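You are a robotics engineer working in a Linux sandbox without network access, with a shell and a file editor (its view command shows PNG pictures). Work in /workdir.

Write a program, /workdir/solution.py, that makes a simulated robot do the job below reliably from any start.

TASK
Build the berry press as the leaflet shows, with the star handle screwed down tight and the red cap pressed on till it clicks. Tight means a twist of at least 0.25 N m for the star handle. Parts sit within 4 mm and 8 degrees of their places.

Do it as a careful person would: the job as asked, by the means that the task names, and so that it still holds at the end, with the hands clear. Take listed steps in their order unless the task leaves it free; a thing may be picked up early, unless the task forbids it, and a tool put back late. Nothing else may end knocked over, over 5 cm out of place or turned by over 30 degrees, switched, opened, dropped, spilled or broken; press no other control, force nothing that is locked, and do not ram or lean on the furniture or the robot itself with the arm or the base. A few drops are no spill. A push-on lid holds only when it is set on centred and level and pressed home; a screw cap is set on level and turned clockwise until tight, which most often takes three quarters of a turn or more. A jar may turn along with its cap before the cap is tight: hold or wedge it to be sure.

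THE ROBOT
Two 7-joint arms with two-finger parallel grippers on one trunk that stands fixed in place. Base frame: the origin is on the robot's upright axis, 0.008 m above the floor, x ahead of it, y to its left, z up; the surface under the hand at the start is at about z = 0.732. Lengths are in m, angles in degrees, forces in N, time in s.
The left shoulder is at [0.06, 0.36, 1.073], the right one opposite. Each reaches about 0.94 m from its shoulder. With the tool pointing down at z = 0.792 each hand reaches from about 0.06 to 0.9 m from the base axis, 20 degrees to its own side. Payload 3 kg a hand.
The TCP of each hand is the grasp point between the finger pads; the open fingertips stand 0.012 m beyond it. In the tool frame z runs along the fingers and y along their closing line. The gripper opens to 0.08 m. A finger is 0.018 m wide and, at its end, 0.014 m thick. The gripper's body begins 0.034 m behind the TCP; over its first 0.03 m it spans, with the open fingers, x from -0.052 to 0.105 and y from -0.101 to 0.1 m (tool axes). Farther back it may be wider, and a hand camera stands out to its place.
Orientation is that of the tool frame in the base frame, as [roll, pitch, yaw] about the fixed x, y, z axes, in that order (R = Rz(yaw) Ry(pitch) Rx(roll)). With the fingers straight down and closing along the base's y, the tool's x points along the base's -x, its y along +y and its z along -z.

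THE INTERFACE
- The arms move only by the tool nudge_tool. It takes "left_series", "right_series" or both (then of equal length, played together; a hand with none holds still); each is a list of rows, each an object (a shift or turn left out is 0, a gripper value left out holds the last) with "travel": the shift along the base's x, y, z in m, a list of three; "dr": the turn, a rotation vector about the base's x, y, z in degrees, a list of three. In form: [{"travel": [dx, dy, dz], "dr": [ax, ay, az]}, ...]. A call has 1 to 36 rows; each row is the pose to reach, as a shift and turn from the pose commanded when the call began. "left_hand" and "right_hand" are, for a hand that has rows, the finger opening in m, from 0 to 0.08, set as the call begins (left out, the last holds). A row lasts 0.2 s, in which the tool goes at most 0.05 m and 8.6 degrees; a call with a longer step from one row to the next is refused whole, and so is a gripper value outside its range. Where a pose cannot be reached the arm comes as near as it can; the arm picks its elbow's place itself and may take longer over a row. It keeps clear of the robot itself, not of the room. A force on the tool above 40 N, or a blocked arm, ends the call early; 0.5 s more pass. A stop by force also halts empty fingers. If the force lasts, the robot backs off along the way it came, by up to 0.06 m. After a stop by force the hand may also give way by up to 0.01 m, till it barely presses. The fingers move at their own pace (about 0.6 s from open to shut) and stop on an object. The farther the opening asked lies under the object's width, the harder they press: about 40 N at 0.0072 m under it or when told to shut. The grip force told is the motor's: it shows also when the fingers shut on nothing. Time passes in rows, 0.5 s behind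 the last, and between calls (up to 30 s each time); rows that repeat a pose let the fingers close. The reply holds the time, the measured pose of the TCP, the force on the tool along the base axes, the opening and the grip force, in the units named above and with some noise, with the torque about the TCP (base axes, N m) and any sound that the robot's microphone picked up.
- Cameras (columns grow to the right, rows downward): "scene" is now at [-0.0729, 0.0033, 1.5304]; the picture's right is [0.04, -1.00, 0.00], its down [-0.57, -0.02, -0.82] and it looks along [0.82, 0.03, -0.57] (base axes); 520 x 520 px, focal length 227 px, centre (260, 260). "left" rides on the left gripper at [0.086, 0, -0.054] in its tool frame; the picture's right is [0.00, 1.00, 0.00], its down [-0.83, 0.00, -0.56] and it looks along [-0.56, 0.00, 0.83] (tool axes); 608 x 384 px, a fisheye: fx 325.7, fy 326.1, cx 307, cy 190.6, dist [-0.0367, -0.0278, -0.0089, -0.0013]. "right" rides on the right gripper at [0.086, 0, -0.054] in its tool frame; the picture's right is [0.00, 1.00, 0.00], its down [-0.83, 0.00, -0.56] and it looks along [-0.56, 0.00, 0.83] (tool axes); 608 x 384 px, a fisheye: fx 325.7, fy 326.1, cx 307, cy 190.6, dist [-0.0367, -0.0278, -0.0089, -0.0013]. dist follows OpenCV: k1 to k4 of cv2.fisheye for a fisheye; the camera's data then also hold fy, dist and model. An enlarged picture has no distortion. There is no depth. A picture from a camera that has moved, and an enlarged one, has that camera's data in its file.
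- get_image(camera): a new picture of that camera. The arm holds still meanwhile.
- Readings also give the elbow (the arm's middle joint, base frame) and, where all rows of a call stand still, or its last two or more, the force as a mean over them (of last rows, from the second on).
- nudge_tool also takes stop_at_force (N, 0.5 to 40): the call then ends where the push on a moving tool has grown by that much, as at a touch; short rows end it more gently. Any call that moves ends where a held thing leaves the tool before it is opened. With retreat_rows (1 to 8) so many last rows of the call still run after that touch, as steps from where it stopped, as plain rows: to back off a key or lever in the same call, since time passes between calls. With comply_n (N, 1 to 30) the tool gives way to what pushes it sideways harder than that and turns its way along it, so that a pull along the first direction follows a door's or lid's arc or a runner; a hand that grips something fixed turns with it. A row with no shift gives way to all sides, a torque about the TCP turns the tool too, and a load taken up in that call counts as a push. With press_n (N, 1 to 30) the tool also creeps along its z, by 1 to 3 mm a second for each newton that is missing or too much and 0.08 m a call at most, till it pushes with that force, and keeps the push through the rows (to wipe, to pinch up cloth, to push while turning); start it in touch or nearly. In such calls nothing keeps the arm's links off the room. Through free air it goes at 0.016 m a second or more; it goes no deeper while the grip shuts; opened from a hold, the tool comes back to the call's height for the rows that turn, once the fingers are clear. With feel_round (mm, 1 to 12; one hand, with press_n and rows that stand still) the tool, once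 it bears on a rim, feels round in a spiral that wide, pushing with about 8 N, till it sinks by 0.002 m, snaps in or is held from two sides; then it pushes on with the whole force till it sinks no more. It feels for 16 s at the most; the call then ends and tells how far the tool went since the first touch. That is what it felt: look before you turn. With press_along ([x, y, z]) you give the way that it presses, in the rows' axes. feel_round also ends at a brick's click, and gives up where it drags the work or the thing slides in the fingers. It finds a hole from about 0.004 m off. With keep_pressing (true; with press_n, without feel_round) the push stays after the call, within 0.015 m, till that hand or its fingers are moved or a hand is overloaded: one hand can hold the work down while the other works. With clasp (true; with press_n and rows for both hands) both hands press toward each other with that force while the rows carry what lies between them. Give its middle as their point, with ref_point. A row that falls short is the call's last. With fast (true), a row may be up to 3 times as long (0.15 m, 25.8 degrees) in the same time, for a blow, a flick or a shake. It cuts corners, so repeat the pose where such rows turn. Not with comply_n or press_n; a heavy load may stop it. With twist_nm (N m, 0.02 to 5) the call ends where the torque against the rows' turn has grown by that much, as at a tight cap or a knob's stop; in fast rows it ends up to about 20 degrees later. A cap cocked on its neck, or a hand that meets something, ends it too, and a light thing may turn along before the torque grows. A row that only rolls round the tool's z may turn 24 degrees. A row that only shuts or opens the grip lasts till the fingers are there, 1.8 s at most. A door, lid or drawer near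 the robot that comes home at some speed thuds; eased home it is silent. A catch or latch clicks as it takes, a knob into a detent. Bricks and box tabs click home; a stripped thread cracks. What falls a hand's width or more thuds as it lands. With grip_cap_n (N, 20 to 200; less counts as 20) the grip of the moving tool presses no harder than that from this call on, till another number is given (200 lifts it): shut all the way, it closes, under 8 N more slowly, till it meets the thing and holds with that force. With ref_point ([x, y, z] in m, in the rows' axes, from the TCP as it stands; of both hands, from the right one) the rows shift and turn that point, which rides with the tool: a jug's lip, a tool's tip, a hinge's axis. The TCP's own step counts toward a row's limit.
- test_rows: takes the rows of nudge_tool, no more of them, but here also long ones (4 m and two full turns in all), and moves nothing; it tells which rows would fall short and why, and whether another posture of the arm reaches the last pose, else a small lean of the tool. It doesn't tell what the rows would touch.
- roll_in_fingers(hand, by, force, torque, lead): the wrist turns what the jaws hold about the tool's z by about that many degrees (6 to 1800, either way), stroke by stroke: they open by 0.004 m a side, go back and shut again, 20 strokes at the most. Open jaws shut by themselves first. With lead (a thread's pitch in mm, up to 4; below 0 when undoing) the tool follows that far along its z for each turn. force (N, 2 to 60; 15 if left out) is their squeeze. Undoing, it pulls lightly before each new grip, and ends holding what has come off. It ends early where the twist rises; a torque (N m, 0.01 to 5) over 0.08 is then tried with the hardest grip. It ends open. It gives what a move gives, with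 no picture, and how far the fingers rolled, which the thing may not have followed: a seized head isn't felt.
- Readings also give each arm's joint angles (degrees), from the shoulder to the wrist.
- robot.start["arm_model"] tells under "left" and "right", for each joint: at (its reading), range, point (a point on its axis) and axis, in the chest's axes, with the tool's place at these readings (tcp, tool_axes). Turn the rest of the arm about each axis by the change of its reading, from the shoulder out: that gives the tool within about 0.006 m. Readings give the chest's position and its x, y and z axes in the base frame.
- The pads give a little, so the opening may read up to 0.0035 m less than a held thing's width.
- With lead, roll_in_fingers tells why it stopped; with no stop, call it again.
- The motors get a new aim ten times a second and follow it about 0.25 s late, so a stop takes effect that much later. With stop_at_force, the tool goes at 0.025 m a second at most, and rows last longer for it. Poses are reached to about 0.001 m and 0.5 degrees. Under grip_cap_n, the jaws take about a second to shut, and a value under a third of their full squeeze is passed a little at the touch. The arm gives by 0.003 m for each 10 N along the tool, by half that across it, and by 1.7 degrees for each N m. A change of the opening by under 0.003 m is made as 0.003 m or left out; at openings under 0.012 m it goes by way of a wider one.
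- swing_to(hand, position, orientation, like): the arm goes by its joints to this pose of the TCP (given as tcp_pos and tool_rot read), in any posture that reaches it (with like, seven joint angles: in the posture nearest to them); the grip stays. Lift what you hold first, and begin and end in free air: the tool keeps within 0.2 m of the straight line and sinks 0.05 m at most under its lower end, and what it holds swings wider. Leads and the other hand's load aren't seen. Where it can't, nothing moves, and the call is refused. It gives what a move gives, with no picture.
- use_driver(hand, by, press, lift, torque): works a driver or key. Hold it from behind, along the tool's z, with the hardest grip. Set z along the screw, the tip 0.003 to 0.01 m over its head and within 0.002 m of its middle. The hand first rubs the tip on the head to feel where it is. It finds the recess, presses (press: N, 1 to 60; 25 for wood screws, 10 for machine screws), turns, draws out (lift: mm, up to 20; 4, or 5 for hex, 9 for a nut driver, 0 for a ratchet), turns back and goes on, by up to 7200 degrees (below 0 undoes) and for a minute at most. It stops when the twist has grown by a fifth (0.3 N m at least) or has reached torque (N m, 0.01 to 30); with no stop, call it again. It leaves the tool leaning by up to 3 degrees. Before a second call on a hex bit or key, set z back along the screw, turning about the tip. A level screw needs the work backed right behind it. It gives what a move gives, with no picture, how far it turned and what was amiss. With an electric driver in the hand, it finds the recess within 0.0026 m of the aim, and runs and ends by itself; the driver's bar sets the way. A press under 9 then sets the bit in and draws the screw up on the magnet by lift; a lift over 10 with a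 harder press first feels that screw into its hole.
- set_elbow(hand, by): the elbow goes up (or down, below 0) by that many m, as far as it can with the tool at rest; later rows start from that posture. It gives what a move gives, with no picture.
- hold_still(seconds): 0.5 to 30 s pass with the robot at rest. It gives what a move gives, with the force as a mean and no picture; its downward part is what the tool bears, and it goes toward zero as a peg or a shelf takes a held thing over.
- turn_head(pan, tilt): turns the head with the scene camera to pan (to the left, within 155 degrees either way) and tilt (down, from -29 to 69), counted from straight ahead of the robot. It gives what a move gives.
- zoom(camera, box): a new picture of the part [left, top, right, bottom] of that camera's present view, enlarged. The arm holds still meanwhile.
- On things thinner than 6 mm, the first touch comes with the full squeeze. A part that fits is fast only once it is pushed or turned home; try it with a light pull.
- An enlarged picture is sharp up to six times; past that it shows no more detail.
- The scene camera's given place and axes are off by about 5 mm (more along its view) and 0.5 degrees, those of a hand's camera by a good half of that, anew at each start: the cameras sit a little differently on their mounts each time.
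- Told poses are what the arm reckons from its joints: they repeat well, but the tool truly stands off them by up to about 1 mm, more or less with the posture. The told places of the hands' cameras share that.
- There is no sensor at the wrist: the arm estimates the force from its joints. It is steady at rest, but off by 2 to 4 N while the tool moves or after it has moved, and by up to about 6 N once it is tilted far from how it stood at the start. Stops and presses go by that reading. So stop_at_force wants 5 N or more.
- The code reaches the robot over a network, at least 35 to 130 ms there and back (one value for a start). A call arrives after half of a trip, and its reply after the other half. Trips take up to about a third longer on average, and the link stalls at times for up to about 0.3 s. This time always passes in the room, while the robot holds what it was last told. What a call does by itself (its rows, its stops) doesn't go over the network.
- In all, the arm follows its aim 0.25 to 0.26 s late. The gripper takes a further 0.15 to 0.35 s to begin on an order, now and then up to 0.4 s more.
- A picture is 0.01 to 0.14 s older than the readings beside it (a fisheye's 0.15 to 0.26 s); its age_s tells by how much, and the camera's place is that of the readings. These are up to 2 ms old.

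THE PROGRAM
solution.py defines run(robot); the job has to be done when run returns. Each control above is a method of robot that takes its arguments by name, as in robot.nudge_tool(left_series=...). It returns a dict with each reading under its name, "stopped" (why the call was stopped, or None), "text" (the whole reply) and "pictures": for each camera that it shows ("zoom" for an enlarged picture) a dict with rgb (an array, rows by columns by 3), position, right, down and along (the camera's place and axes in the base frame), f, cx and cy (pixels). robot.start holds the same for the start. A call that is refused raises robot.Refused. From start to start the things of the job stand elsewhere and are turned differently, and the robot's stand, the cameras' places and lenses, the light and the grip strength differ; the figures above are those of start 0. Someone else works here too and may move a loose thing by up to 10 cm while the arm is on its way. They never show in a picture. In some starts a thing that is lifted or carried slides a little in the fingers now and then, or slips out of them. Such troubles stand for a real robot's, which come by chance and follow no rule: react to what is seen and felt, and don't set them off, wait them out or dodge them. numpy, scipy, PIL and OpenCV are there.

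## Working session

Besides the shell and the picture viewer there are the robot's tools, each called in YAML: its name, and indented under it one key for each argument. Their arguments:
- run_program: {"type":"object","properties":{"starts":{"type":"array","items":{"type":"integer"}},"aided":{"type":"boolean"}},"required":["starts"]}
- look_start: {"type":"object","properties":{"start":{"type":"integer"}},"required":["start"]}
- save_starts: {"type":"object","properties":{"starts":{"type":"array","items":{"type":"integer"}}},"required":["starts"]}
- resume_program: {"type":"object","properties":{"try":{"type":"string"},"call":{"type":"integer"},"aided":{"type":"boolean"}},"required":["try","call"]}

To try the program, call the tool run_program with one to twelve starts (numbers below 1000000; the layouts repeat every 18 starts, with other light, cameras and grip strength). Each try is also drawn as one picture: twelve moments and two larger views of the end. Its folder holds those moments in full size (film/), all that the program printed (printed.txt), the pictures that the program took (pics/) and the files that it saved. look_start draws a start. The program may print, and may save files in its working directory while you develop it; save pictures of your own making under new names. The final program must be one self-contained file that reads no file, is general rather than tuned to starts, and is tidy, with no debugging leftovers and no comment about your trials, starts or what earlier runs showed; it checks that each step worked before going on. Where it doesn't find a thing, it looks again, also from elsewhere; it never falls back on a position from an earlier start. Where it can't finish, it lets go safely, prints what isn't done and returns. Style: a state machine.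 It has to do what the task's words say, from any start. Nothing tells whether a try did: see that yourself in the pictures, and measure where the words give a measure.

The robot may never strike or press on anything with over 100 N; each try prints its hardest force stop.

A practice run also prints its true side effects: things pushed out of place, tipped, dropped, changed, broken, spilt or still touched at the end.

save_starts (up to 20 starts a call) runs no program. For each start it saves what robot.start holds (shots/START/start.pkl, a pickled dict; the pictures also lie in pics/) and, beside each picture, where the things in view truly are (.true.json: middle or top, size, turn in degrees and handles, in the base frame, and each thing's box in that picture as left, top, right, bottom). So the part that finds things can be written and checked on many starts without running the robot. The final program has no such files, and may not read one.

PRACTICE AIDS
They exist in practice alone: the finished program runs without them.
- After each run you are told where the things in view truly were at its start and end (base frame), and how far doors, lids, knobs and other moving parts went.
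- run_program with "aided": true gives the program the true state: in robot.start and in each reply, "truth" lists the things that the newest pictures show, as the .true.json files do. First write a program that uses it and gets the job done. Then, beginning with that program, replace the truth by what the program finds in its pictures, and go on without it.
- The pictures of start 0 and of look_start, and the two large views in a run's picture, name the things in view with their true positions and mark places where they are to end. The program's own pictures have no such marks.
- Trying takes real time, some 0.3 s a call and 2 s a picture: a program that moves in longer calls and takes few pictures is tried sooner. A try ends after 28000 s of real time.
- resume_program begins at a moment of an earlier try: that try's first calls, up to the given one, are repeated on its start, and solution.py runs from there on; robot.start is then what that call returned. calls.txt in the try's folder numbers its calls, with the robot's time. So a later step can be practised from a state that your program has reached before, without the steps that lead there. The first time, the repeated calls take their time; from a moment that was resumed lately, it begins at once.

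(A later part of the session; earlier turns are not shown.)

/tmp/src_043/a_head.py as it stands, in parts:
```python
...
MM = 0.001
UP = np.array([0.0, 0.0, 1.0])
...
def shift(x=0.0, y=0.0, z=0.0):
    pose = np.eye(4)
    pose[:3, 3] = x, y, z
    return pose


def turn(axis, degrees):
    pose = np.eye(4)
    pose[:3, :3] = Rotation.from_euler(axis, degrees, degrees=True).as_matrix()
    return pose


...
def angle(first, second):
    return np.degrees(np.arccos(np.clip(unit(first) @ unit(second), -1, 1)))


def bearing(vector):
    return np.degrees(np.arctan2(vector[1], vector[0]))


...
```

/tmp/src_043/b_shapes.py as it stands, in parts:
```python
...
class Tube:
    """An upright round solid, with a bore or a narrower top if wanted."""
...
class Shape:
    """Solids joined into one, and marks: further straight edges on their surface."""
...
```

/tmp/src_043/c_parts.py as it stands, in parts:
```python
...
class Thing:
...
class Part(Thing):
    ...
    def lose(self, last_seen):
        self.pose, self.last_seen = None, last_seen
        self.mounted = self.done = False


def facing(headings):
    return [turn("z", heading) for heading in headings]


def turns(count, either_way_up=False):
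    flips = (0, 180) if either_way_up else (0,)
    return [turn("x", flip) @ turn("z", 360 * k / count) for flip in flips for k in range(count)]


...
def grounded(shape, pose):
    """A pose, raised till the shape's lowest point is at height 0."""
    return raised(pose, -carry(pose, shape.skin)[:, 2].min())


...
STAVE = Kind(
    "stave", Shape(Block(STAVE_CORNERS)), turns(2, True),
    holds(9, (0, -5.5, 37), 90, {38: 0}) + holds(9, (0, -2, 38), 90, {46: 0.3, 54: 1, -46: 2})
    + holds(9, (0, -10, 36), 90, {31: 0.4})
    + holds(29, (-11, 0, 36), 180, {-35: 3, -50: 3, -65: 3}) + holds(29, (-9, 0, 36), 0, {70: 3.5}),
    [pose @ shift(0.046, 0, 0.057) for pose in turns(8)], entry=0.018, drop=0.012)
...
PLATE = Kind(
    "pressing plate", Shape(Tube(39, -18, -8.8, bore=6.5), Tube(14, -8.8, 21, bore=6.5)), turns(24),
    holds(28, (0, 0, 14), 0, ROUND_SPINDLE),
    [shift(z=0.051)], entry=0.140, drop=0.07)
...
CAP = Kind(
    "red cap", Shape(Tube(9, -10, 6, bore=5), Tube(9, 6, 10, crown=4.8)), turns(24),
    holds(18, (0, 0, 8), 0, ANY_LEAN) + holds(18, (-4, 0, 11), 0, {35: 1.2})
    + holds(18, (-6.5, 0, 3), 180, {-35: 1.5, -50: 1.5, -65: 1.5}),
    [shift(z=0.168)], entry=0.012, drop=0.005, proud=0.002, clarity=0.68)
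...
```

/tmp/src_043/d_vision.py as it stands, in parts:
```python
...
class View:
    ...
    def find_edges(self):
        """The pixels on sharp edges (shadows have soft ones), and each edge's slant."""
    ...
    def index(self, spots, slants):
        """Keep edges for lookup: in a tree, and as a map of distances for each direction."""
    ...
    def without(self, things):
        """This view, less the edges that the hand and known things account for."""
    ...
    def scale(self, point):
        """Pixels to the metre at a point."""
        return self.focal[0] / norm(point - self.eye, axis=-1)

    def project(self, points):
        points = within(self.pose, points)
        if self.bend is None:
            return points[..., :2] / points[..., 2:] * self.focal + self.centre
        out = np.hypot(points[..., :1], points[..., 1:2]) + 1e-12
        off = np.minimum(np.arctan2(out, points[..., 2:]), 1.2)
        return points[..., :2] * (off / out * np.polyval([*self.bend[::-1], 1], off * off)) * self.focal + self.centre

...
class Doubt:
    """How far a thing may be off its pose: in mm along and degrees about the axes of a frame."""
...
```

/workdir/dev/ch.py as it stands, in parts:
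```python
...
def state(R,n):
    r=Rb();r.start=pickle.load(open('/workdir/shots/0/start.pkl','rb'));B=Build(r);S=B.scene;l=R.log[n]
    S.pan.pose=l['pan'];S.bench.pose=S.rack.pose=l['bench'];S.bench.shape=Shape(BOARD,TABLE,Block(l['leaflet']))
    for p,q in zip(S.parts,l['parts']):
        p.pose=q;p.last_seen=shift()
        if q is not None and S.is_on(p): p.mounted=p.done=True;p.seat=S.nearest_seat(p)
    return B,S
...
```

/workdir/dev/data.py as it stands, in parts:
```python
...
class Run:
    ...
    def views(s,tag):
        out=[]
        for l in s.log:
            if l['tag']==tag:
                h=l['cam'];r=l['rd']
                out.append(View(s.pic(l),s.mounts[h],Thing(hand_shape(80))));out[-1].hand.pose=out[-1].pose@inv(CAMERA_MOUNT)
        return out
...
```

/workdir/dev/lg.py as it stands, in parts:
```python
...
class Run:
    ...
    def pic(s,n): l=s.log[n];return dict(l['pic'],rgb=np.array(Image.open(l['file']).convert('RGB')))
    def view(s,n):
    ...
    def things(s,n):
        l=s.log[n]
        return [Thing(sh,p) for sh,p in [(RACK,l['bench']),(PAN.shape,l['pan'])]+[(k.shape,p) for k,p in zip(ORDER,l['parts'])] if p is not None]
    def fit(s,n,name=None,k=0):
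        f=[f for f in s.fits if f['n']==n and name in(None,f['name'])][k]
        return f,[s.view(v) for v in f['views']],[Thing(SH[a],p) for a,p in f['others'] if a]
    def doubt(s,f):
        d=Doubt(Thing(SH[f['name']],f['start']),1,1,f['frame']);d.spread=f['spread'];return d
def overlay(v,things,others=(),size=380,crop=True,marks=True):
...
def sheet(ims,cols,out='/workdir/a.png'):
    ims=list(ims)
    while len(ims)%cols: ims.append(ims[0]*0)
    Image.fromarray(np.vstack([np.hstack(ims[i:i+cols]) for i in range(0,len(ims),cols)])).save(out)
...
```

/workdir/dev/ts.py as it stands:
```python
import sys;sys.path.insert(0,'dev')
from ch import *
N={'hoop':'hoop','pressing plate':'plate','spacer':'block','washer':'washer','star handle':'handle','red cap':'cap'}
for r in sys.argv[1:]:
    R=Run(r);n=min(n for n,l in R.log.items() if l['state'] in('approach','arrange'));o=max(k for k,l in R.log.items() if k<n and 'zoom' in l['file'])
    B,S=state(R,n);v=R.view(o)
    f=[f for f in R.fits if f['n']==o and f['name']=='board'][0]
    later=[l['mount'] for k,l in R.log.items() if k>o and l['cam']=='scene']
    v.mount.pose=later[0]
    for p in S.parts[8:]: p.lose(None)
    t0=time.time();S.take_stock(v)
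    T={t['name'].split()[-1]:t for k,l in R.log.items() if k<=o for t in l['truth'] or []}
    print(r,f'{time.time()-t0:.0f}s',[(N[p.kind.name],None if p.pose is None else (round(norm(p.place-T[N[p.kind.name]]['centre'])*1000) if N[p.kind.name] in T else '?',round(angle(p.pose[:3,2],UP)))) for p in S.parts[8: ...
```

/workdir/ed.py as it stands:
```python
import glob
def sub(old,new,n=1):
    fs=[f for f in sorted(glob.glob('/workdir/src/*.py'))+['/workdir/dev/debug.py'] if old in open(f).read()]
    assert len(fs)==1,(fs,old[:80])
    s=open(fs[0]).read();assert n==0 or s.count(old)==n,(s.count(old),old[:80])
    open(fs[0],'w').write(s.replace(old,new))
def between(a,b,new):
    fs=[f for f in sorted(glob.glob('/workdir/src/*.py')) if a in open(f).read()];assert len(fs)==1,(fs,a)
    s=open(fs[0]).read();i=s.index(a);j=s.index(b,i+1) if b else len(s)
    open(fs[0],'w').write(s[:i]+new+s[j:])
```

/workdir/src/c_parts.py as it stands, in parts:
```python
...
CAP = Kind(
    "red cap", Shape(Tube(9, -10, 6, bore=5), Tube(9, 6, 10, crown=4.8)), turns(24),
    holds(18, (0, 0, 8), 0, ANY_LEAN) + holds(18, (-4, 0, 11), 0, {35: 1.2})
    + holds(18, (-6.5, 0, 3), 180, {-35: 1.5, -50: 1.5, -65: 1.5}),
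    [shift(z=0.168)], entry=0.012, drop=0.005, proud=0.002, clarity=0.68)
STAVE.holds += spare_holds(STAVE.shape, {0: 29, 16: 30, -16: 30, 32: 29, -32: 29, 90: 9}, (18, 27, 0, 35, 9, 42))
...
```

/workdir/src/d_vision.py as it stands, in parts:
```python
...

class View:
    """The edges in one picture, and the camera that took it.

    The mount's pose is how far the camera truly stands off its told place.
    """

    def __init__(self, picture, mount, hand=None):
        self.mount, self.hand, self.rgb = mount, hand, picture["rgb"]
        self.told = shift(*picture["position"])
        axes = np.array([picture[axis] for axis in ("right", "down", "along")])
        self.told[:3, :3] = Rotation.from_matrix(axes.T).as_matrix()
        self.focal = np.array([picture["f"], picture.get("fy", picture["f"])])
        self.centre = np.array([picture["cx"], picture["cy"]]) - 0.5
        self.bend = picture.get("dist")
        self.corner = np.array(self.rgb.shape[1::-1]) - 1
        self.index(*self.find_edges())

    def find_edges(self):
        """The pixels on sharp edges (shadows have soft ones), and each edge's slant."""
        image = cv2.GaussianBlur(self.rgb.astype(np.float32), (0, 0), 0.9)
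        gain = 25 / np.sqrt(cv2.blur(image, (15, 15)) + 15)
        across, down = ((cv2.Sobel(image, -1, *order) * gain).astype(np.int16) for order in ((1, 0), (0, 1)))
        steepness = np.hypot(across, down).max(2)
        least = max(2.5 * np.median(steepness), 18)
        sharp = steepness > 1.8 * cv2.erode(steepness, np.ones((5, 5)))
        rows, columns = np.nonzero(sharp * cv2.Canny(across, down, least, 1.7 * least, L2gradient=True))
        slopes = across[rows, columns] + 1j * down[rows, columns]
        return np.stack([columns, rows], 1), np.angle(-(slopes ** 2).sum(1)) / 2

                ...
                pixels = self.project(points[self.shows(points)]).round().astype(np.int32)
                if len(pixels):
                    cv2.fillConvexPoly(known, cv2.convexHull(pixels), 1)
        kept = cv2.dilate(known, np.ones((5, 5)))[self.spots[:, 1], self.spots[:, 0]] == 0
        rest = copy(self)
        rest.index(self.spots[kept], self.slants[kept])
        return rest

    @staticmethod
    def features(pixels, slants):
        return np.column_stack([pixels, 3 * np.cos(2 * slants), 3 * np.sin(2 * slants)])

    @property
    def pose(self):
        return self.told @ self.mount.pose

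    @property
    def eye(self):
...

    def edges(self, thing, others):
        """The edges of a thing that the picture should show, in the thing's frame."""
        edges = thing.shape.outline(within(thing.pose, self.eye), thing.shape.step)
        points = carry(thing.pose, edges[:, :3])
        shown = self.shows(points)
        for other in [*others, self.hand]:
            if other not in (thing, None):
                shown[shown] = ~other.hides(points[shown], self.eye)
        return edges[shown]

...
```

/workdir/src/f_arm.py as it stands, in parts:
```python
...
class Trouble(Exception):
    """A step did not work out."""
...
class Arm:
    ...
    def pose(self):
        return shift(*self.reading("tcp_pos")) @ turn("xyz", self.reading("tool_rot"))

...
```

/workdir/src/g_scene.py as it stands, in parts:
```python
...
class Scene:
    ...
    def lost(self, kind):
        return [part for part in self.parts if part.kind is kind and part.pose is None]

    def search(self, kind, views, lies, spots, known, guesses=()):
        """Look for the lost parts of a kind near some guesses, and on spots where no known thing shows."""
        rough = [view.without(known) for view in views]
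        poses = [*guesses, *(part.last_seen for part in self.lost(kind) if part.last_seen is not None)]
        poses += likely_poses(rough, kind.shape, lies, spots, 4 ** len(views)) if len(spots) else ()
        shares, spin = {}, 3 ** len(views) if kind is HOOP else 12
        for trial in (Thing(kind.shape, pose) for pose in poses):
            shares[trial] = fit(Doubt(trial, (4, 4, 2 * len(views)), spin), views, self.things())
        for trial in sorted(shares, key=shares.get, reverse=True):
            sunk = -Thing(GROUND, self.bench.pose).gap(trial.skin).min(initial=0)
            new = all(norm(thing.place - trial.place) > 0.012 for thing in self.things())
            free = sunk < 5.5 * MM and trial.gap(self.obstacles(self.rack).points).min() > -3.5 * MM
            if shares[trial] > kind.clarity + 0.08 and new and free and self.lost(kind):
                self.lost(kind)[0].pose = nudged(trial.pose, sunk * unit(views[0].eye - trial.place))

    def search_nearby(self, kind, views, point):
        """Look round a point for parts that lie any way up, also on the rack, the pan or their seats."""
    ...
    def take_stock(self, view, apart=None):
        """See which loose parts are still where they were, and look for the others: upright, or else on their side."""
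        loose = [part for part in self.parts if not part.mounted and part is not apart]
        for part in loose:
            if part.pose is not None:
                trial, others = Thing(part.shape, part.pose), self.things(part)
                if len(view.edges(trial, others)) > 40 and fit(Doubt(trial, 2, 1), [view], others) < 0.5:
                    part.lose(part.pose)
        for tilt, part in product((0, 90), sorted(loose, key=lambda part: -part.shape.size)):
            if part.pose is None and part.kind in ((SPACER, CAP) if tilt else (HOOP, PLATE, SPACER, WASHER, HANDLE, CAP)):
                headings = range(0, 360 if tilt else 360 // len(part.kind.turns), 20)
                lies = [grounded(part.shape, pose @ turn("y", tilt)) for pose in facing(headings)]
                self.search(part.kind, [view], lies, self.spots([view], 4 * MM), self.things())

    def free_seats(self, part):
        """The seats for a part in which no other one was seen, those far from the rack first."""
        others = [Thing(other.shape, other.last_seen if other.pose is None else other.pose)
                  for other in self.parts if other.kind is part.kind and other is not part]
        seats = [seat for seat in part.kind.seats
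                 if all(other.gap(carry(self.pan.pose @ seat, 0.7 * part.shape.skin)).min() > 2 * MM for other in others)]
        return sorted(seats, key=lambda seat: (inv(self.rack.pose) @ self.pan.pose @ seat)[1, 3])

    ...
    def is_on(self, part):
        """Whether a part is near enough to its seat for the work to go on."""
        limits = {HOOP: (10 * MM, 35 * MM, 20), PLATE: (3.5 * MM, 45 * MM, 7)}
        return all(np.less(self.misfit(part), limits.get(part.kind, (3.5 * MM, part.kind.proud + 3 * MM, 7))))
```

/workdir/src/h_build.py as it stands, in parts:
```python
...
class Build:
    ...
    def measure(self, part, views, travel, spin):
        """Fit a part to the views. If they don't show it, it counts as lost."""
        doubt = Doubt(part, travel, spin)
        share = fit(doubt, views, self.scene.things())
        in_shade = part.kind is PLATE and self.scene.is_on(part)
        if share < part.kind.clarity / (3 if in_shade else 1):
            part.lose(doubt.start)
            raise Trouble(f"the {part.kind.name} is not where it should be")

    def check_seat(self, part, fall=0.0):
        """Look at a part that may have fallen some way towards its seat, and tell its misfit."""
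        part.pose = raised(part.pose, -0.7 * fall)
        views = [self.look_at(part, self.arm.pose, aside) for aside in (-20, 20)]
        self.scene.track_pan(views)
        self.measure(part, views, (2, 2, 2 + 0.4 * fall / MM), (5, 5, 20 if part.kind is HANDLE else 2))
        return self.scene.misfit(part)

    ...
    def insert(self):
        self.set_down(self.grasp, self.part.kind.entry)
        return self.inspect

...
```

View /workdir/a.png

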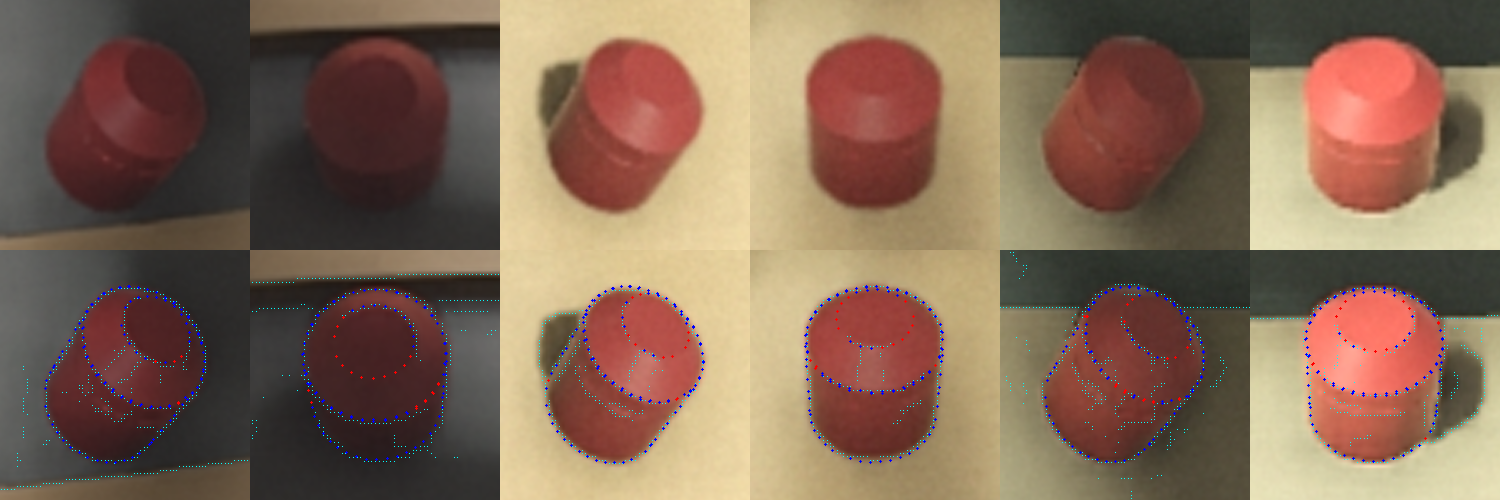

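```bash
cd /workdir; export OMP_NUM_THREADS=1 OPENBLAS_NUM_THREADS=1; cat > /tmp/e.py <<'E'
from ed import *
sub('''    "red cap", Shape(Tube(9, -10, 6, bore=5), Tube(9, 6, 10, crown=4.8)), turns(24),''',
'''    "red cap", Shape(Tube(9, -10, 6, bore=5), Tube(8.5, 5, 6.4, bore=5.5), Tube(9, 6, 10, crown=4.8)), turns(24),''')
sub("proud=0.002, clarity=0.68)","proud=0.002)")
sub('''    def edges(self, thing, others):''','''    def shows_red(self, points):
        columns, rows = np.clip(self.project(points) + 0.5, 0, self.corner).astype(int).T
        red, green, blue = cv2.blur(self.rgb, (5, 5))[rows, columns].astype(float).T
        return red + blue - 2 * green > 0.09 * (red + green + blue + 30)

    def edges(self, thing, others):''')
sub('''        rough = [view.without(known) for view in views]
''','''        def coloured(points):
            return np.all([view.shows_red(points) for view in views], 0) | (kind is not CAP)
        rough = views if kind is CAP else [view.without(known) for view in views]
        spots = spots[coloured(spots + kind.shape.high[0] * UP)]
''')
sub('''            if shares[trial] > kind.clarity + 0.08 and new and free and self.lost(kind):''','''            plain = shares[trial] > kind.clarity + 0.08 and coloured((trial.skin + trial.place) / 2).mean() > 0.4
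            if plain and new and free and self.lost(kind):''')
between('''        for tilt, part in product((0, 90), sorted(loose''','    def free_seats','''        for part in sorted(loose, key=lambda part: -part.shape.size):
            if part.pose is None and part.kind is not STAVE:
                upright = [grounded(part.shape, pose) for pose in facing(range(0, 360 // len(part.kind.turns), 20))]
                self.search(part.kind, [view], upright, self.spots([view], 4 * MM), self.things())

''')
sub("and look for the others: upright, or else on their side.","and look for the others upright.")
between('''        in_shade = part.kind is PLATE''','    def check_seat','''        seated = self.scene.is_on(part)
        if part.kind is CAP and not seated:  # it looks much alike standing and lying
            part.lose(part.pose)
            self.scene.search_nearby(CAP, views[-2:], doubt.start[:3, 3])
        elif share < part.kind.clarity / (3 if part.kind is PLATE and seated else 1):  # the basket shades the plate
            part.lose(doubt.start)
        if part.pose is None:
            raise Trouble(f"the {part.kind.name} is not where it should be")

''')
E
PYTHONPATH=. python /tmp/e.py; cat > dev/cp.py <<'E'
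import sys;sys.path.insert(0,'dev')
from ch import *
import lg
_fit=lg.fit;Q=[]
def f2(d,v,o):
    q=_fit(d,v,o);Q.append((round(float(q),2),round(angle(d.thing.pose[:3,2],UP)),round(bearing(d.thing.pose[:3,2]))));return q
lg.fit=f2
for r in sys.argv[1:]:
    R=Run(r);seen=set()
    for f in R.fits:
        if f['name']!='red cap' or f['n'] in seen or f['state'] not in('approach','find') or R.log[f['n']]['cam']=='scene': continue
        if len(seen)>13 and f['state']=='find': continue
        seen.add(f['n']);B,S=state(R,f['n']);p=S.parts[-1];p.lose(f['pose'] if f['state']=='approach' else None)
        T=[t for n in f['views'] for t in R.log[n]['truth'] or [] if 'cap' in t['name']]
        Q.clear();t0=time.time();V=[R.view(v) for v in f['views']][-2:];S.search_nearby(CAP,V,np.array(T[0]['centre']) if T else f['pose'][:3,3])
        print(r,f['n'],f['state'],len(V),f'{time.time()-t0:.0f}s',T and T[0]['tilt'],p.pose is not None and (T and round(norm(p.place-T[0]['centre'])*1000)),*sorted(set(Q))[::-1][:5],flush=True)
E
python dev/cp.py 045_start28 045_start47 045_start7 045_start11 045_start16 038_start191
```

```text
045_start28 473 approach 1 1s 90 1 (0.82, 90, 177) (0.8, 31, 90) (0.72, 61, 94) (0.67, 128, -88) (0.58, 28, 87)
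045_start28 495 find 2 2s 90 1 (0.67, 90, 174) (0.54, 21, 129) (0.52, 119, -176) (0.52, 82, -100) (0.52, 34, 112)
045_start28 503 find 2 2s 90 1 (0.74, 94, 175) (0.74, 88, 175) (0.66, 105, 2) (0.59, 26, 141) (0.57, 99, -86)
045_start28 511 find 2 2s 90 2 (0.7, 98, -3) (0.69, 111, -4) (0.68, 108, -166) (0.63, 115, -161) (0.57, 32, 52)
045_start28 519 find 2 0s 90 False (0.0, 15, 2) (0.0, 14, -6)
045_start28 527 find 2 0s 90 False
045_start28 536 find 2 0s 90 False (0.0, 13, -120) (0.0, 10, -138)
045_start28 544 find 2 0s [] False (0.0, 0, 29)
045_start28 553 find 2 0s 90 False
045_start28 561 find 2 0s 90 False
045_start28 583 find 2 2s 90 False (0.6, 91, 177) (0.56, 117, -179) (0.54, 15, 79) (0.5, 37, 94) (0.49, 77, -90)
045_start28 591 find 2 3s 90 False (0.64, 90, 178) (0.64, 89, 176) (0.58, 15, 109) (0.53, 110, 2) (0.53, 90, 86)
045_start28 599 find 2 2s 90 1 (0.65, 86, 176) (0.57, 113, -20) (0.54, 131, 85) (0.52, 100, -8) (0.52, 62, -96)
045_start28 607 find 2 0s 90 False (0.0, 15, 104) (0.0, 11, 111)
045_start28 1124 approach 1 0s 90 False (0.49, 37, 93) (0.0, 0, 31)
045_start28 1157 approach 1 0s 90 False (0.18, 17, 119) (0.0, 0, 32)
045_start47 635 find 2 2s 0 4 (0.87, 2, -143) (0.86, 4, -78) (0.83, 9, -74) (0.8, 8, -121) (0.79, 9, 43)
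045_start47 638 approach 1 1s 0 6 (0.97, 3, 102) (0.97, 1, 92) (0.97, 1, 87) (0.87, 179, -110) (0.56, 150, -89)
045_start47 641 approach 2 2s 0 3 (0.97, 3, 64) (0.97, 1, 51) (0.97, 1, 48) (0.96, 2, 89) (0.96, 2, 17)
045_start7 458 approach 1 1s 0 2 (0.92, 1, -108) (0.89, 1, -161) (0.84, 102, -129) (0.82, 167, -128) (0.74, 178, 21)
045_start7 461 approach 2 3s 0 1 (0.9, 1, -158) (0.9, 1, -163) (0.9, 0, 157) (0.89, 1, -171) (0.76, 180, -28)
045_start11 520 approach 1 1s 0 3 (0.98, 2, 134) (0.98, 1, 133) (0.87, 178, -41) (0.82, 83, -40)
045_start11 523 approach 2 2s 0 1 (0.95, 1, 120) (0.94, 1, 115) (0.94, 1, 47) (0.93, 1, 76) (0.91, 2, 141)
045_start16 470 approach 1 1s 0 2 (0.97, 2, 123) (0.95, 2, 130) (0.88, 73, 132) (0.85, 179, -17) (0.85, 166, -48)
045_start16 473 approach 2 2s 0 1 (0.96, 2, 137) (0.96, 2, 117) (0.94, 1, 146) (0.85, 179, -38) (0.83, 179, -30)
038_start191 873 approach 1 1s 0 1 (0.97, 2, 124) (0.95, 2, 121) (0.84, 165, -42) (0.82, 44, 141) (0.81, 82, -45)
038_start191 876 approach 2 2s 0 2 (0.9, 2, 151) (0.88, 2, 168) (0.88, 2, 156) (0.68, 43, 124) (0.65, 178, -24)
038_start191 907 find 2 2s 135 1 (0.84, 135, -10) (0.83, 133, -6) (0.83, 45, 169) (0.83, 42, 174) (0.8, 129, -10)
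038_start191 910 approach 1 1s 135 1 (0.96, 136, -7) (0.92, 136, -7) (0.79, 89, 79) (0.75, 66, 168) (0.71, 101, -106)
038_start191 913 approach 2 3s 135 1 (0.94, 136, -8) (0.91, 136, -8) (0.9, 133, -7) (0.79, 51, 172) (0.76, 49, 173)
038_start191 945 find 2 2s 90 2 (0.67, 111, 140) (0.57, 102, -45) (0.55, 12, 117) (0.52, 46, -131) (0.51, 111, 48)
038_start191 953 find 2 2s 90 1 (0.78, 89, 137) (0.65, 76, 132) (0.65, 17, 54) (0.63, 93, -43) (0.6, 121, 151)
038_start191 959 approach 1 1s 90 1 (0.91, 91, 137) (0.88, 91, 137) (0.82, 84, 141) (0.68, 104, -34) (0.48, 110, -134)
038_start191 962 approach 2 3s 90 1 (0.92, 88, 139) (0.88, 89, 139) (0.87, 87, 140) (0.69, 95, -40) (0.67, 92, -40)
```

```bash
cd /workdir; export OMP_NUM_THREADS=1 OPENBLAS_NUM_THREADS=1; cat > /tmp/a.py <<'E'
import sys;sys.path.insert(0,'dev')
from lg import *
R=Run('045_start28');ims=[];raw=[];i2=[]
def red(v):
    r,g,b=cv2.split(v.rgb.astype(np.float32));w=copy(v)
    k=np.clip((r+b-2*g)/(r+g+b+30),0,.22)*900
    w.rgb=np.dstack([k,r,r]).astype(np.uint8);w.index(*w.find_edges());return w
pose=shift(.523,.256,.748)@turn('z',177)@turn('y',90)
for k in (473,491,495,507,511,579,583):
    v=R.view(k);t=Thing(CAP.shape,pose);q=fit(Doubt(t,1,.1),[v],[]);w=red(v)
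    ims.append(overlay(v,[t],size=220));raw.append(overlay(v,[t],size=220,marks=False));q2=fit(Doubt(t,1,.1),[w],[]);i2.append(overlay(w,[t],size=220));print(k,v.scale(t.place),q,q2)
sheet(raw+ims+i2,7)
E
python /tmp/a.py
```

```text
473 2320.613852149009 0.8050047576703915 0.91109068769147
491 1095.3316952925077 0.8475704480740861 0.8839019723245006
495 1093.7371520657873 0.7220071432975003 0.8589882718787487
507 870.2254926957053 0.7726198535561606 0.8503944289191907
511 1106.8940446402148 0.8637879898226619 0.945542345633508
579 1093.9670355888506 0.8008132038270673 0.8431015144818168
583 1088.2590672059828 0.5731799914930408 0.8012876065720038
```

View /workdir/a.png

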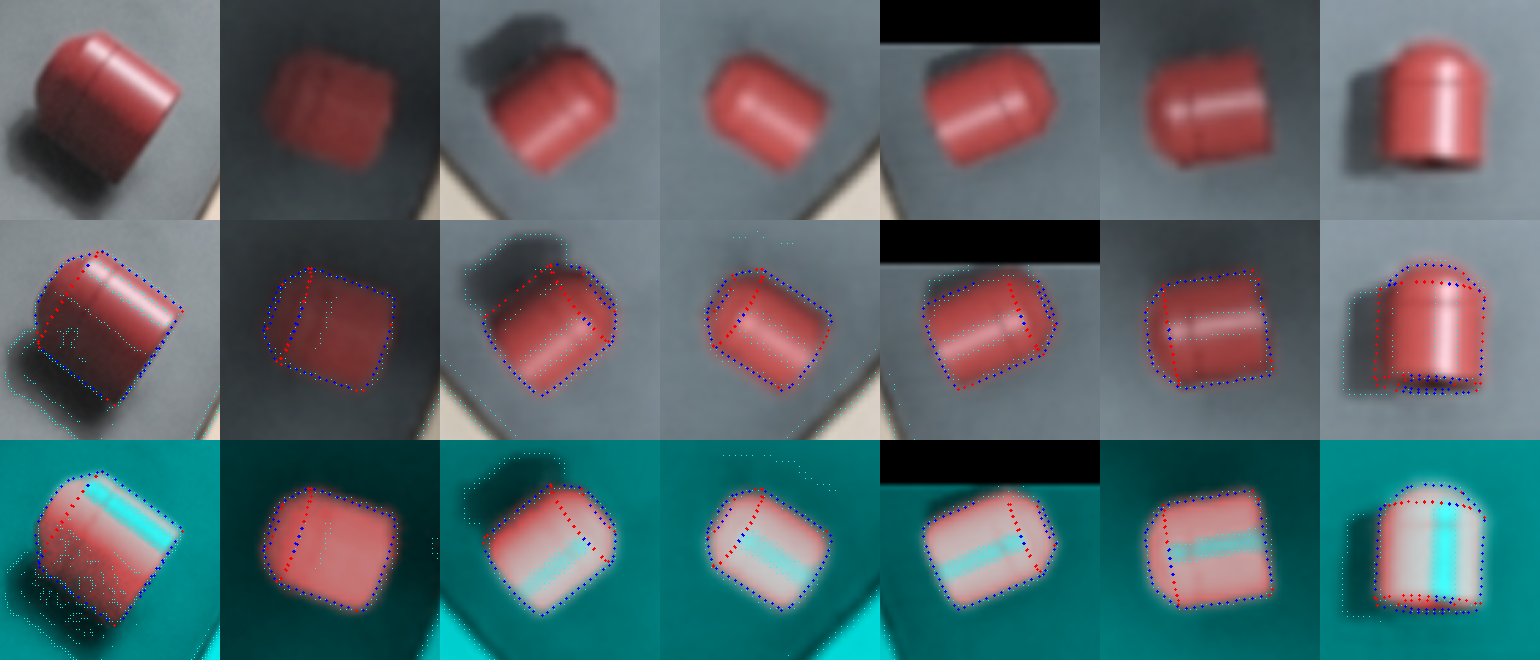

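```bash
cd /workdir; export OMP_NUM_THREADS=1 OPENBLAS_NUM_THREADS=1; cat > /tmp/e.py <<'E'
from ed import *
between('''    def shows_red(self, points):''','''    def edges(self, thing, others):''','''    def shows_red(self, points):
        columns, rows = np.clip(self.project(points) + 0.5, 0, self.corner).astype(int).T
        return redness(cv2.blur(self.rgb, (5, 5))[rows, columns]) > 0.5

''')
sub('''class View:
''','''def redness(rgb):
    """From 0 for grey and wood to 1 for the cap's red."""
    return np.clip(rgb @ [6.0, -12.0, 6.0] / (rgb.sum(-1) + 30), 0, 1)


class View:
''')
sub("self.index(*self.find_edges())","self.index(*self.find_edges(self.rgb))")
sub('''    def find_edges(self):''','''    @staticmethod
    def find_edges(image):''')
sub("cv2.GaussianBlur(self.rgb.astype","cv2.GaussianBlur(image.astype")
sub('''    @staticmethod
    def features(''','''    def in_red(self):
        """This view, with the borders of what is red brought out even in shade."""
        red = copy(self)
        red.index(*self.find_edges(np.dstack([180 * redness(self.rgb), self.rgb[..., :2]])))
        return red

    @staticmethod
    def features(''')
sub('''        rough = views if kind is CAP else [view.without(known) for view in views]
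''','''        if kind is CAP:
            rough = views = [view.in_red() for view in views]
        else:
            rough = [view.without(known) for view in views]
''')
E
PYTHONPATH=. python /tmp/e.py; python dev/cp.py 045_start28 045_start47 045_start7 045_start11 045_start16 038_start191 | grep -v '0s'; python dev/ts.py 035_start118 045_start28 045_start7 045_start11 045_start15 045_start17 045_start47 2>&1 | sed 's/.*\(start[0-9]* [0-9]*s\).*handle/\1/'
```

```text
045_start28 473 approach 1 1s 90 2 (0.77, 100, 160) (0.69, 150, -96) (0.64, 146, -94) (0.61, 39, 88) (0.59, 29, 84)
045_start28 495 find 2 3s 90 2 (0.86, 90, 174) (0.75, 104, -2) (0.75, 60, -180) (0.58, 136, 162) (0.58, 129, -172)
045_start28 503 find 2 2s 90 2 (0.82, 87, 178) (0.79, 127, 165) (0.77, 112, 1) (0.64, 99, 3) (0.55, 151, 117)
045_start28 511 find 2 2s 90 3 (0.9, 86, 173) (0.84, 92, 175) (0.79, 113, -10) (0.73, 41, 137) (0.71, 101, -13)
045_start28 583 find 2 2s 90 3 (0.84, 71, 173) (0.81, 106, 176) (0.76, 118, 177) (0.66, 120, -10) (0.65, 15, 138)
045_start28 591 find 2 3s 90 2 (0.86, 105, 171) (0.83, 73, 176) (0.74, 120, 168) (0.68, 125, 2) (0.66, 117, 5)
045_start28 599 find 2 2s 90 2 (0.84, 111, -166) (0.8, 80, 173) (0.8, 62, 148) (0.74, 51, 30) (0.71, 118, -27)
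045_start28 1124 approach 1 1s 90 False (0.61, 72, 89) (0.59, 105, 175) (0.57, 35, -128) (0.53, 72, 87) (0.47, 35, 91)
045_start47 635 find 2 2s 0 4 (0.93, 1, 177) (0.91, 5, 115) (0.89, 5, 175) (0.87, 2, 21) (0.81, 6, -76)
045_start47 638 approach 1 1s 0 8 (0.96, 3, 68) (0.96, 2, 43) (0.93, 2, 33) (0.87, 178, -164) (0.67, 123, -73)
045_start47 641 approach 2 3s 0 5 (0.89, 1, 105) (0.87, 1, 31) (0.86, 3, 70) (0.86, 2, 28) (0.86, 1, 37)
045_start7 458 approach 1 1s 0 1 (0.98, 1, -105) (0.98, 1, -107) (0.98, 1, -111) (0.93, 99, -131) (0.89, 179, -22)
045_start7 461 approach 2 3s 0 1 (0.98, 1, -58) (0.97, 1, -11) (0.97, 1, -44) (0.97, 0, 123) (0.97, 0, 32)
045_start11 520 approach 1 1s 0 1 (0.98, 2, 152) (0.98, 2, 147) (0.98, 1, -170) (0.86, 178, -51) (0.74, 76, 134)
045_start11 523 approach 2 3s 0 1 (0.98, 1, 154) (0.98, 1, 147) (0.97, 1, 156) (0.85, 178, -24) (0.85, 177, -32)
045_start16 470 approach 1 1s 0 0 (0.98, 1, 101) (0.87, 164, -47) (0.85, 167, -46) (0.76, 71, 129) (0.72, 72, -38)
045_start16 473 approach 2 2s 0 1 (0.98, 2, 167) (0.98, 2, 152) (0.98, 2, 147) (0.86, 178, -25) (0.86, 178, -42)
038_start191 873 approach 1 1s 0 1 (0.98, 3, 170) (0.98, 2, 141) (0.9, 165, -43) (0.86, 47, 129) (0.81, 44, 141)
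038_start191 876 approach 2 3s 0 2 (0.9, 3, 168) (0.9, 3, 166) (0.89, 2, 169) (0.74, 39, 157) (0.67, 46, 128)
038_start191 907 find 2 2s 135 3 (0.96, 50, 175) (0.93, 130, -5) (0.93, 42, -179) (0.93, 40, 175) (0.91, 43, 169)
038_start191 910 approach 1 1s 135 1 (0.94, 137, -8) (0.75, 88, 79) (0.68, 92, -102) (0.65, 45, 8) (0.55, 131, 155)
038_start191 913 approach 2 3s 135 1 (0.94, 137, -8) (0.92, 136, -9) (0.91, 136, -9) (0.81, 130, -8) (0.74, 46, 173)
038_start191 945 find 2 2s 90 2 (0.83, 81, 137) (0.77, 115, 140) (0.74, 24, 110) (0.7, 105, -46) (0.68, 118, -46)
038_start191 953 find 2 2s 90 2 (0.81, 103, 142) (0.74, 21, 103) (0.73, 122, 150) (0.69, 19, 70) (0.68, 124, -48)
038_start191 959 approach 1 1s 90 1 (0.85, 90, 138) (0.85, 90, 137) (0.8, 84, 140) (0.67, 104, -34) (0.54, 114, -133)
038_start191 962 approach 2 2s 90 1 (0.89, 88, 138) (0.86, 89, 137) (0.83, 90, 137) (0.67, 91, -43) (0.66, 105, -37)
start118 6s', (5, 4)), ('cap', (3, 16))]
start28 6s', (3, 3)), ('cap', (3, 19))]
start7 5s', (6, 1)), ('cap', (4, 1))]
start11 5s', (5, 4)), ('cap', None)]
start15 5s', (1, 0)), ('cap', (2, 1))]
start17 7s', (3, 1)), ('cap', (4, 1))]
start47 5s', (5, 3)), ('cap', None)]
```

```bash
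cd /workdir; export OMP_NUM_THREADS=1 OPENBLAS_NUM_THREADS=1; cat > /tmp/e.py <<'E'
from ed import *
between('''    def shows_red(self, points):''','''    def edges(self, thing, others):''','''    def shows_red(self, points):
        columns, rows = np.clip(self.project(points) + 0.5, 0, self.corner).astype(int).T
        red, green, blue = cv2.blur(self.rgb, (5, 5))[rows, columns].astype(float).T
        return red + blue - 2 * green > 0.08 * (red + green + blue + 30)

''')
between('def redness(rgb):','class View:','')
sub("self.index(*self.find_edges(self.rgb))","self.index(*self.find_edges())")
sub('''    @staticmethod
    def find_edges(image):''','''    def find_edges(self):''')
sub("cv2.GaussianBlur(image.astype","cv2.GaussianBlur(self.rgb.astype")
between('    def in_red(self):','    @staticmethod\n    def features(','')
sub('''        if kind is CAP:
            rough = views = [view.in_red() for view in views]
        else:
            rough = [view.without(known) for view in views]
''','''        rough = views if kind is CAP else [view.without(known) for view in views]
''')
sub("proud=0.002)","proud=0.002, clarity=0.44)")
between('''        doubt = Doubt(part, travel, spin)
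        share''','    def check_seat','''        scene, expected = self.scene, part.pose
        if part.kind is CAP:  # it looks much alike standing and lying, so every way up is tried
            part.pose, part.last_seen = None, expected
            scene.search_nearby(CAP, views[-2:], expected[:3, 3])
        share = 0 if part.pose is None else fit(Doubt(part, travel, spin), views, scene.things())
        in_shade = part.kind is PLATE and scene.is_on(part)
        if share < part.kind.clarity / (3 if in_shade else 1):
            part.lose(expected)
            raise Trouble(f"the {part.kind.name} is not where it should be")

''')
E
PYTHONPATH=. python /tmp/e.py; python dev/cp.py 045_start28  | grep -v '0s .* False$' | cut -c1-120; python dev/ts.py 045_start11 045_start47 045_start22 045_start16 2>&1 | sed 's/.*\(start[0-9]* [0-9]*s\).*handle/\1/'; cat > /tmp/a.py <<'E'
import sys;sys.path.insert(0,'dev')
from lg import *
R=Run('045_start28')
sheet([R.pic(n)['rgb'][::-1,::-1] for n in (473,1124)],2)
E
python /tmp/a.py;  grep -B3 -A12 -E '^approach: ' runs/045_start11/printed.txt runs/045_start22/printed.txt -h | sed 's/ *$//' | cut -c1-150 | grep -v -E 'RECOVER|set_elbow' | head -64
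```

```text
045_start28 473 approach 1 1s 90 1 (0.82, 90, 177) (0.8, 31, 90) (0.72, 61, 94) (0.67, 128, -88) (0.58, 28, 87)
045_start28 495 find 2 3s 90 1 (0.67, 90, 174) (0.52, 119, -176) (0.52, 111, -3) (0.52, 82, -100) (0.52, 34, 112)
045_start28 503 find 2 3s 90 1 (0.74, 94, 175) (0.74, 88, 175) (0.66, 105, 2) (0.59, 26, 141) (0.57, 99, -86)
045_start28 511 find 2 2s 90 2 (0.7, 98, -3) (0.69, 111, -4) (0.68, 108, -166) (0.63, 115, -161) (0.57, 32, 52)
045_start28 519 find 2 2s 90 False (0.69, 89, 178) (0.52, 102, 3) (0.45, 33, 59) (0.38, 119, 180) (0.37, 31, 142)
045_start28 536 find 2 0s 90 False (0.0, 13, -120) (0.0, 10, -138)
045_start28 544 find 2 0s [] False (0.0, 0, 29)
045_start28 583 find 2 2s 90 1 (0.6, 91, 177) (0.56, 117, -179) (0.54, 15, 79) (0.5, 37, 94) (0.49, 77, -90)
045_start28 591 find 2 3s 90 2 (0.64, 90, 178) (0.64, 89, 176) (0.54, 68, 85) (0.53, 110, 2) (0.53, 90, 86)
045_start28 599 find 2 2s 90 1 (0.65, 86, 176) (0.57, 113, -20) (0.54, 131, 85) (0.52, 100, -8) (0.52, 62, -96)
045_start28 607 find 2 0s 90 False (0.0, 15, 104) (0.0, 11, 111)
045_start28 1124 approach 1 1s 90 False (0.62, 74, 89) (0.61, 105, 174) (0.57, 107, -92) (0.54, 54, -115) (0.49, 37, 93)
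045_start28 1157 approach 1 1s 90 False (0.75, 114, 166) (0.61, 72, 89) (0.59, 107, -93) (0.59, 105, 173) (0.18, 17, 119
start11 5s', (5, 4)), ('cap', None)]
start47 5s', (5, 3)), ('cap', None)]
start22 6s', (2, 1)), ('cap', None)]
start16 5s', (5, 2)), ('cap', None)]
708.8 # 417 APPROACH star handle r [ 24  25  -8 114  66  55  54] w 0.0795 cpu 110
      #420 fit handle v1 q0.73 moved [ 5.  -0.9  0.4] [-2.9 -1.3  1.3] tilt 3/2 err [ 1.   0.9 -0.2]
      #423 fit handle v2 q0.50 moved [ 0.1 -0.1  0.1] [-0.2 -1.5  0.2] tilt 4/2 err [ 1.   0.8 -0.1]
approach: the star handle is not where it should be
723.7 # 425 FIND star handle r [ 15  29 -18 112 -13  78 -24] w 0.0795 cpu 111
      #445 fit handle v2 q0.65 moved [-1.  -1.4  0.4] [-0.9  0.9  0.1] tilt 2/2 err [-0.1 -0.5  0.2]
      #445 fit handle v2 q0.66 moved [-1.   2.9 -3.7] [21.3  9.9 -1.9] tilt 7/2 err [ 0.2 -1.1  0.3]
      #445 fit handle v2 q0.65 moved [ 3.8 -1.8 -1. ] [  0.5 -12.9  -2.4] tilt 2/2 err [-0.7 -0.4  0.9]
      #445 fit handle v2 q0.60 moved [-0.5 -1.7 -4.7] [ 1.1 35.2 -1.4] tilt 10/2 err [ 0.6 -0.3  1.4]
      #445 fit handle v2 q0.62 moved [ 3.2 -1.9 -5.8] [ 16.8 -34.4   9.5] tilt 7/2 err [-1.2 -0.5  2.3]
744.6 # 445 APPROACH star handle r [ -9   1 -28 147  72  61  38] w 0.0795 cpu 152
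      #448 fit handle v1 q0.81 moved [ 0.7  1.4 -1.5] [5.5 1.4 0.3] tilt 3/2 err [ 0.8  0.5 -0.5]
      #451 fit handle v2 q0.47 moved [-0.2  0.3  0.4] [ 1.2  0.  -0.2] tilt 3/2 err [ 0.6  0.7 -0.2]
approach: the star handle is not where it should be
786.8 # 453 FIND star handle r [ 12  29 -14 112 -15  78 -22] w 0.0795 cpu 153
      #472 fit handle v2 q0.64 moved [-0.7 -0.6  0.7] [-0.2  0.8  0.3] tilt 2/2 err [ 0.2 -0.1  0.2]
      #472 fit handle v2 q0.69 moved [-2.  -0.7 -0.6] [-7.  12.7 -1.2] tilt 8/2 err [-0.9  0.8  1.3]
      #472 fit handle v2 q0.65 moved [-0.9  3.2 -1.8] [ 9.9  4.2 -1.7] tilt 4/2 err [ 0.4 -0.8  0.1]
      #472 fit handle v2 q0.55 moved [ 2.6 -0.6 -0.6] [ 4.1 -4.2 -3.2] tilt 12/2 err [-1.8  0.7  1.3]
      #472 fit handle v2 q0.56 moved [-1.2 -1.9  2. ] [ 8.5 -5.4 -2.3] tilt 175/2 err [-0.2 -0.4  6.4]
      #472 fit handle v2 q0.56 moved [-1.2 -1.6  2.6] [-10.4   5.    7.5] tilt 174/2 err [-0.1 -0.1  7.7]
      #472 fit handle v2 q0.57 moved [-0.7 -4.6 -0.6] [-24.6   8.9   5.1] tilt 21/2 err [0.2 2.4 7.4]
      #472 fit handle v2 q0.65 moved [-4.9 -1.7 -4.5] [ 0.6 33.9 -0.9] tilt 11/2 err [ 1.6 -0.   1.6]
801.1 # 472 APPROACH star handle r [   6   -8  -16  150  -26   20 -138] w 0.0795 cpu 192
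      #475 fit handle v1 q0.80 moved [ 1.4 -0.7 -1.7] [-5.2 -4.9  0.5] tilt 1/2 err [0.5 0.3 0.3]
--
      #151 fit stave v2 q0.58 moved [ 3.2 -5.5  3.3] [-8.5 -3.9 -4.8] tilt 26/90 err [ 153.3 -389.6   24.5]
362.7 # 151 APPROACH stave r [   2   39    9   93  -54   12 -123] w 0.0802 cpu 251
      #154 fit stave v1 q0.26 moved [ 3.8 -2.7 -0.2] [ 0.5 -0.7 -0.2] tilt 24/90 err [ 163.6 -413.1   20.1]
approach: the stave is not where it should be
398.9 # 156 FIND stave r [  -6   51   -4   86  -46   -5 -104] w 0.0802 cpu 252
      #175 fit stave v2 q0.56 moved [ 3.2 -0.9 -0. ] [-3.7 -4.1  2.7] tilt 42/90 err [ 165.2 -369.2   16.7]
      #175 fit stave v2 q0.57 moved [-2.   2.6 -0.6] [-2.4  4.  -4.7] tilt 11/90 err [ 156.1 -431.5   22.1]
      #175 fit stave v2 q0.59 moved [ 0.1 -4.   0.8] [-29.6   3.2  -6.8] tilt 43/90 err [ 158.9 -427.2   23.6]
      #181 fit stave v2 q0.65 moved [ 4.  -2.2  1.1] [  3.3  -4.4 -13.6] tilt 18/90 err [ 150.5 -446.6   22.8]
      #181 fit stave v2 q0.63 moved [-0.6 -0.4  0.3] [-2.4 -1.9 10.3] tilt 16/90 err [ 155.2 -472.9   23. ]
      #181 fit stave v2 q0.61 moved [-1.6 -1.  -1.4] [2.6 8.8 0.3] tilt 60/90 err [ 157.2 -424.2    8.1]
      #181 fit stave v2 q0.60 moved [ 3.5 -1.4  0.3] [  1.7 -16.5   1.5] tilt 87/90 err [ 162.3 -424.6   -9.1]
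      #181 fit stave v2 q0.64 moved [-0.4 -0.9 -0.8] [  5.7 -16.5  -8.5] tilt 29/90 err [ 152.3 -434.7   20.5]
      #181 fit stave v2 q0.63 moved [-3.8 -4.5 -1.8] [23.2 12.4 -3.6] tilt 32/90 err [ 154.3 -438.7   14.6]
      #187 fit stave v2 q0.67 moved [ 0.  -0.   0.4] [ 0.   0.3 -0.6] tilt 23/90 err [ 159.8 -410.4   20.7]
--
      #187 fit stave v2 q0.56 moved [2.7 1.2 0.8] [ 0.8 -4.3 -6.2] tilt 4/0 err [ 117.6 -292.3   -9.1]
476.4 # 187 APPROACH stave r [ -10   42   24   91  -68   19 -117] w 0.0802 cpu 334
      #190 fit stave v1 q0.29 moved [ 3.8 -2.7  0.1] [ 0.1 -1.2 -0.1] tilt 24/90 err [ 163.6 -413.1   20.8]
approach: the stave is not where it should be
512.6 # 192 FIND stave r [-14  52   6  83 -69   0 -87] w 0.0802 cpu 334
      #245 fit stave v2 q0.57 moved [ 1.   0.3 -1. ] [-0.1  7.2 -1.8] tilt 71/90 err [-115.4  -48.8    8.8]
      #245 fit stave v2 q0.60 moved [-2.2  1.2  1.1] [ 0.9  4.2 -5.9] tilt 45/90 err [-37.8 -80.2  19.8]
      #254 fit stave v2 q0.59 moved [-1.1 -9.2 -4.9] [-1.3 -8.1 12.3] tilt 83/90 err [1.8 0.6 4.8]
      #260 fit stave v2 q0.58 moved [-1.3 -0.3  0.9] [-5.5  9.7  5.8] tilt 84/90 err [-19.7  21.8   1. ]
      #260 fit stave v2 q0.79 moved [-2.8 -4.5  1.4] [ 0.7 -0.7  7.1] tilt 89/90 err [-0.3 -0.2  1. ]
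      #260 fit stave v2 q0.58 moved [ 2.4 -0.8 -3.8] [19.6 -7.5  8.1] tilt 95/90 err [-21.5  21.6   3.4]
      #260 fit stave v2 q0.82 moved [-2.9 -4.5  1.5] [ 0.7 -0.5  7.2] tilt 90/90 err [-0.3 -0.2  1.1]
812.8 # 260 APPROACH stave l [ 82  52 -46  89 -19  71 -63] w 0.0802 cpu 576
      #264 fit stave v1 q0.89 moved [-3.1  0.7  1.2] [-0.1 -0.2  0.2] tilt 0/0 err [-0.  -0.6  0.3]
```

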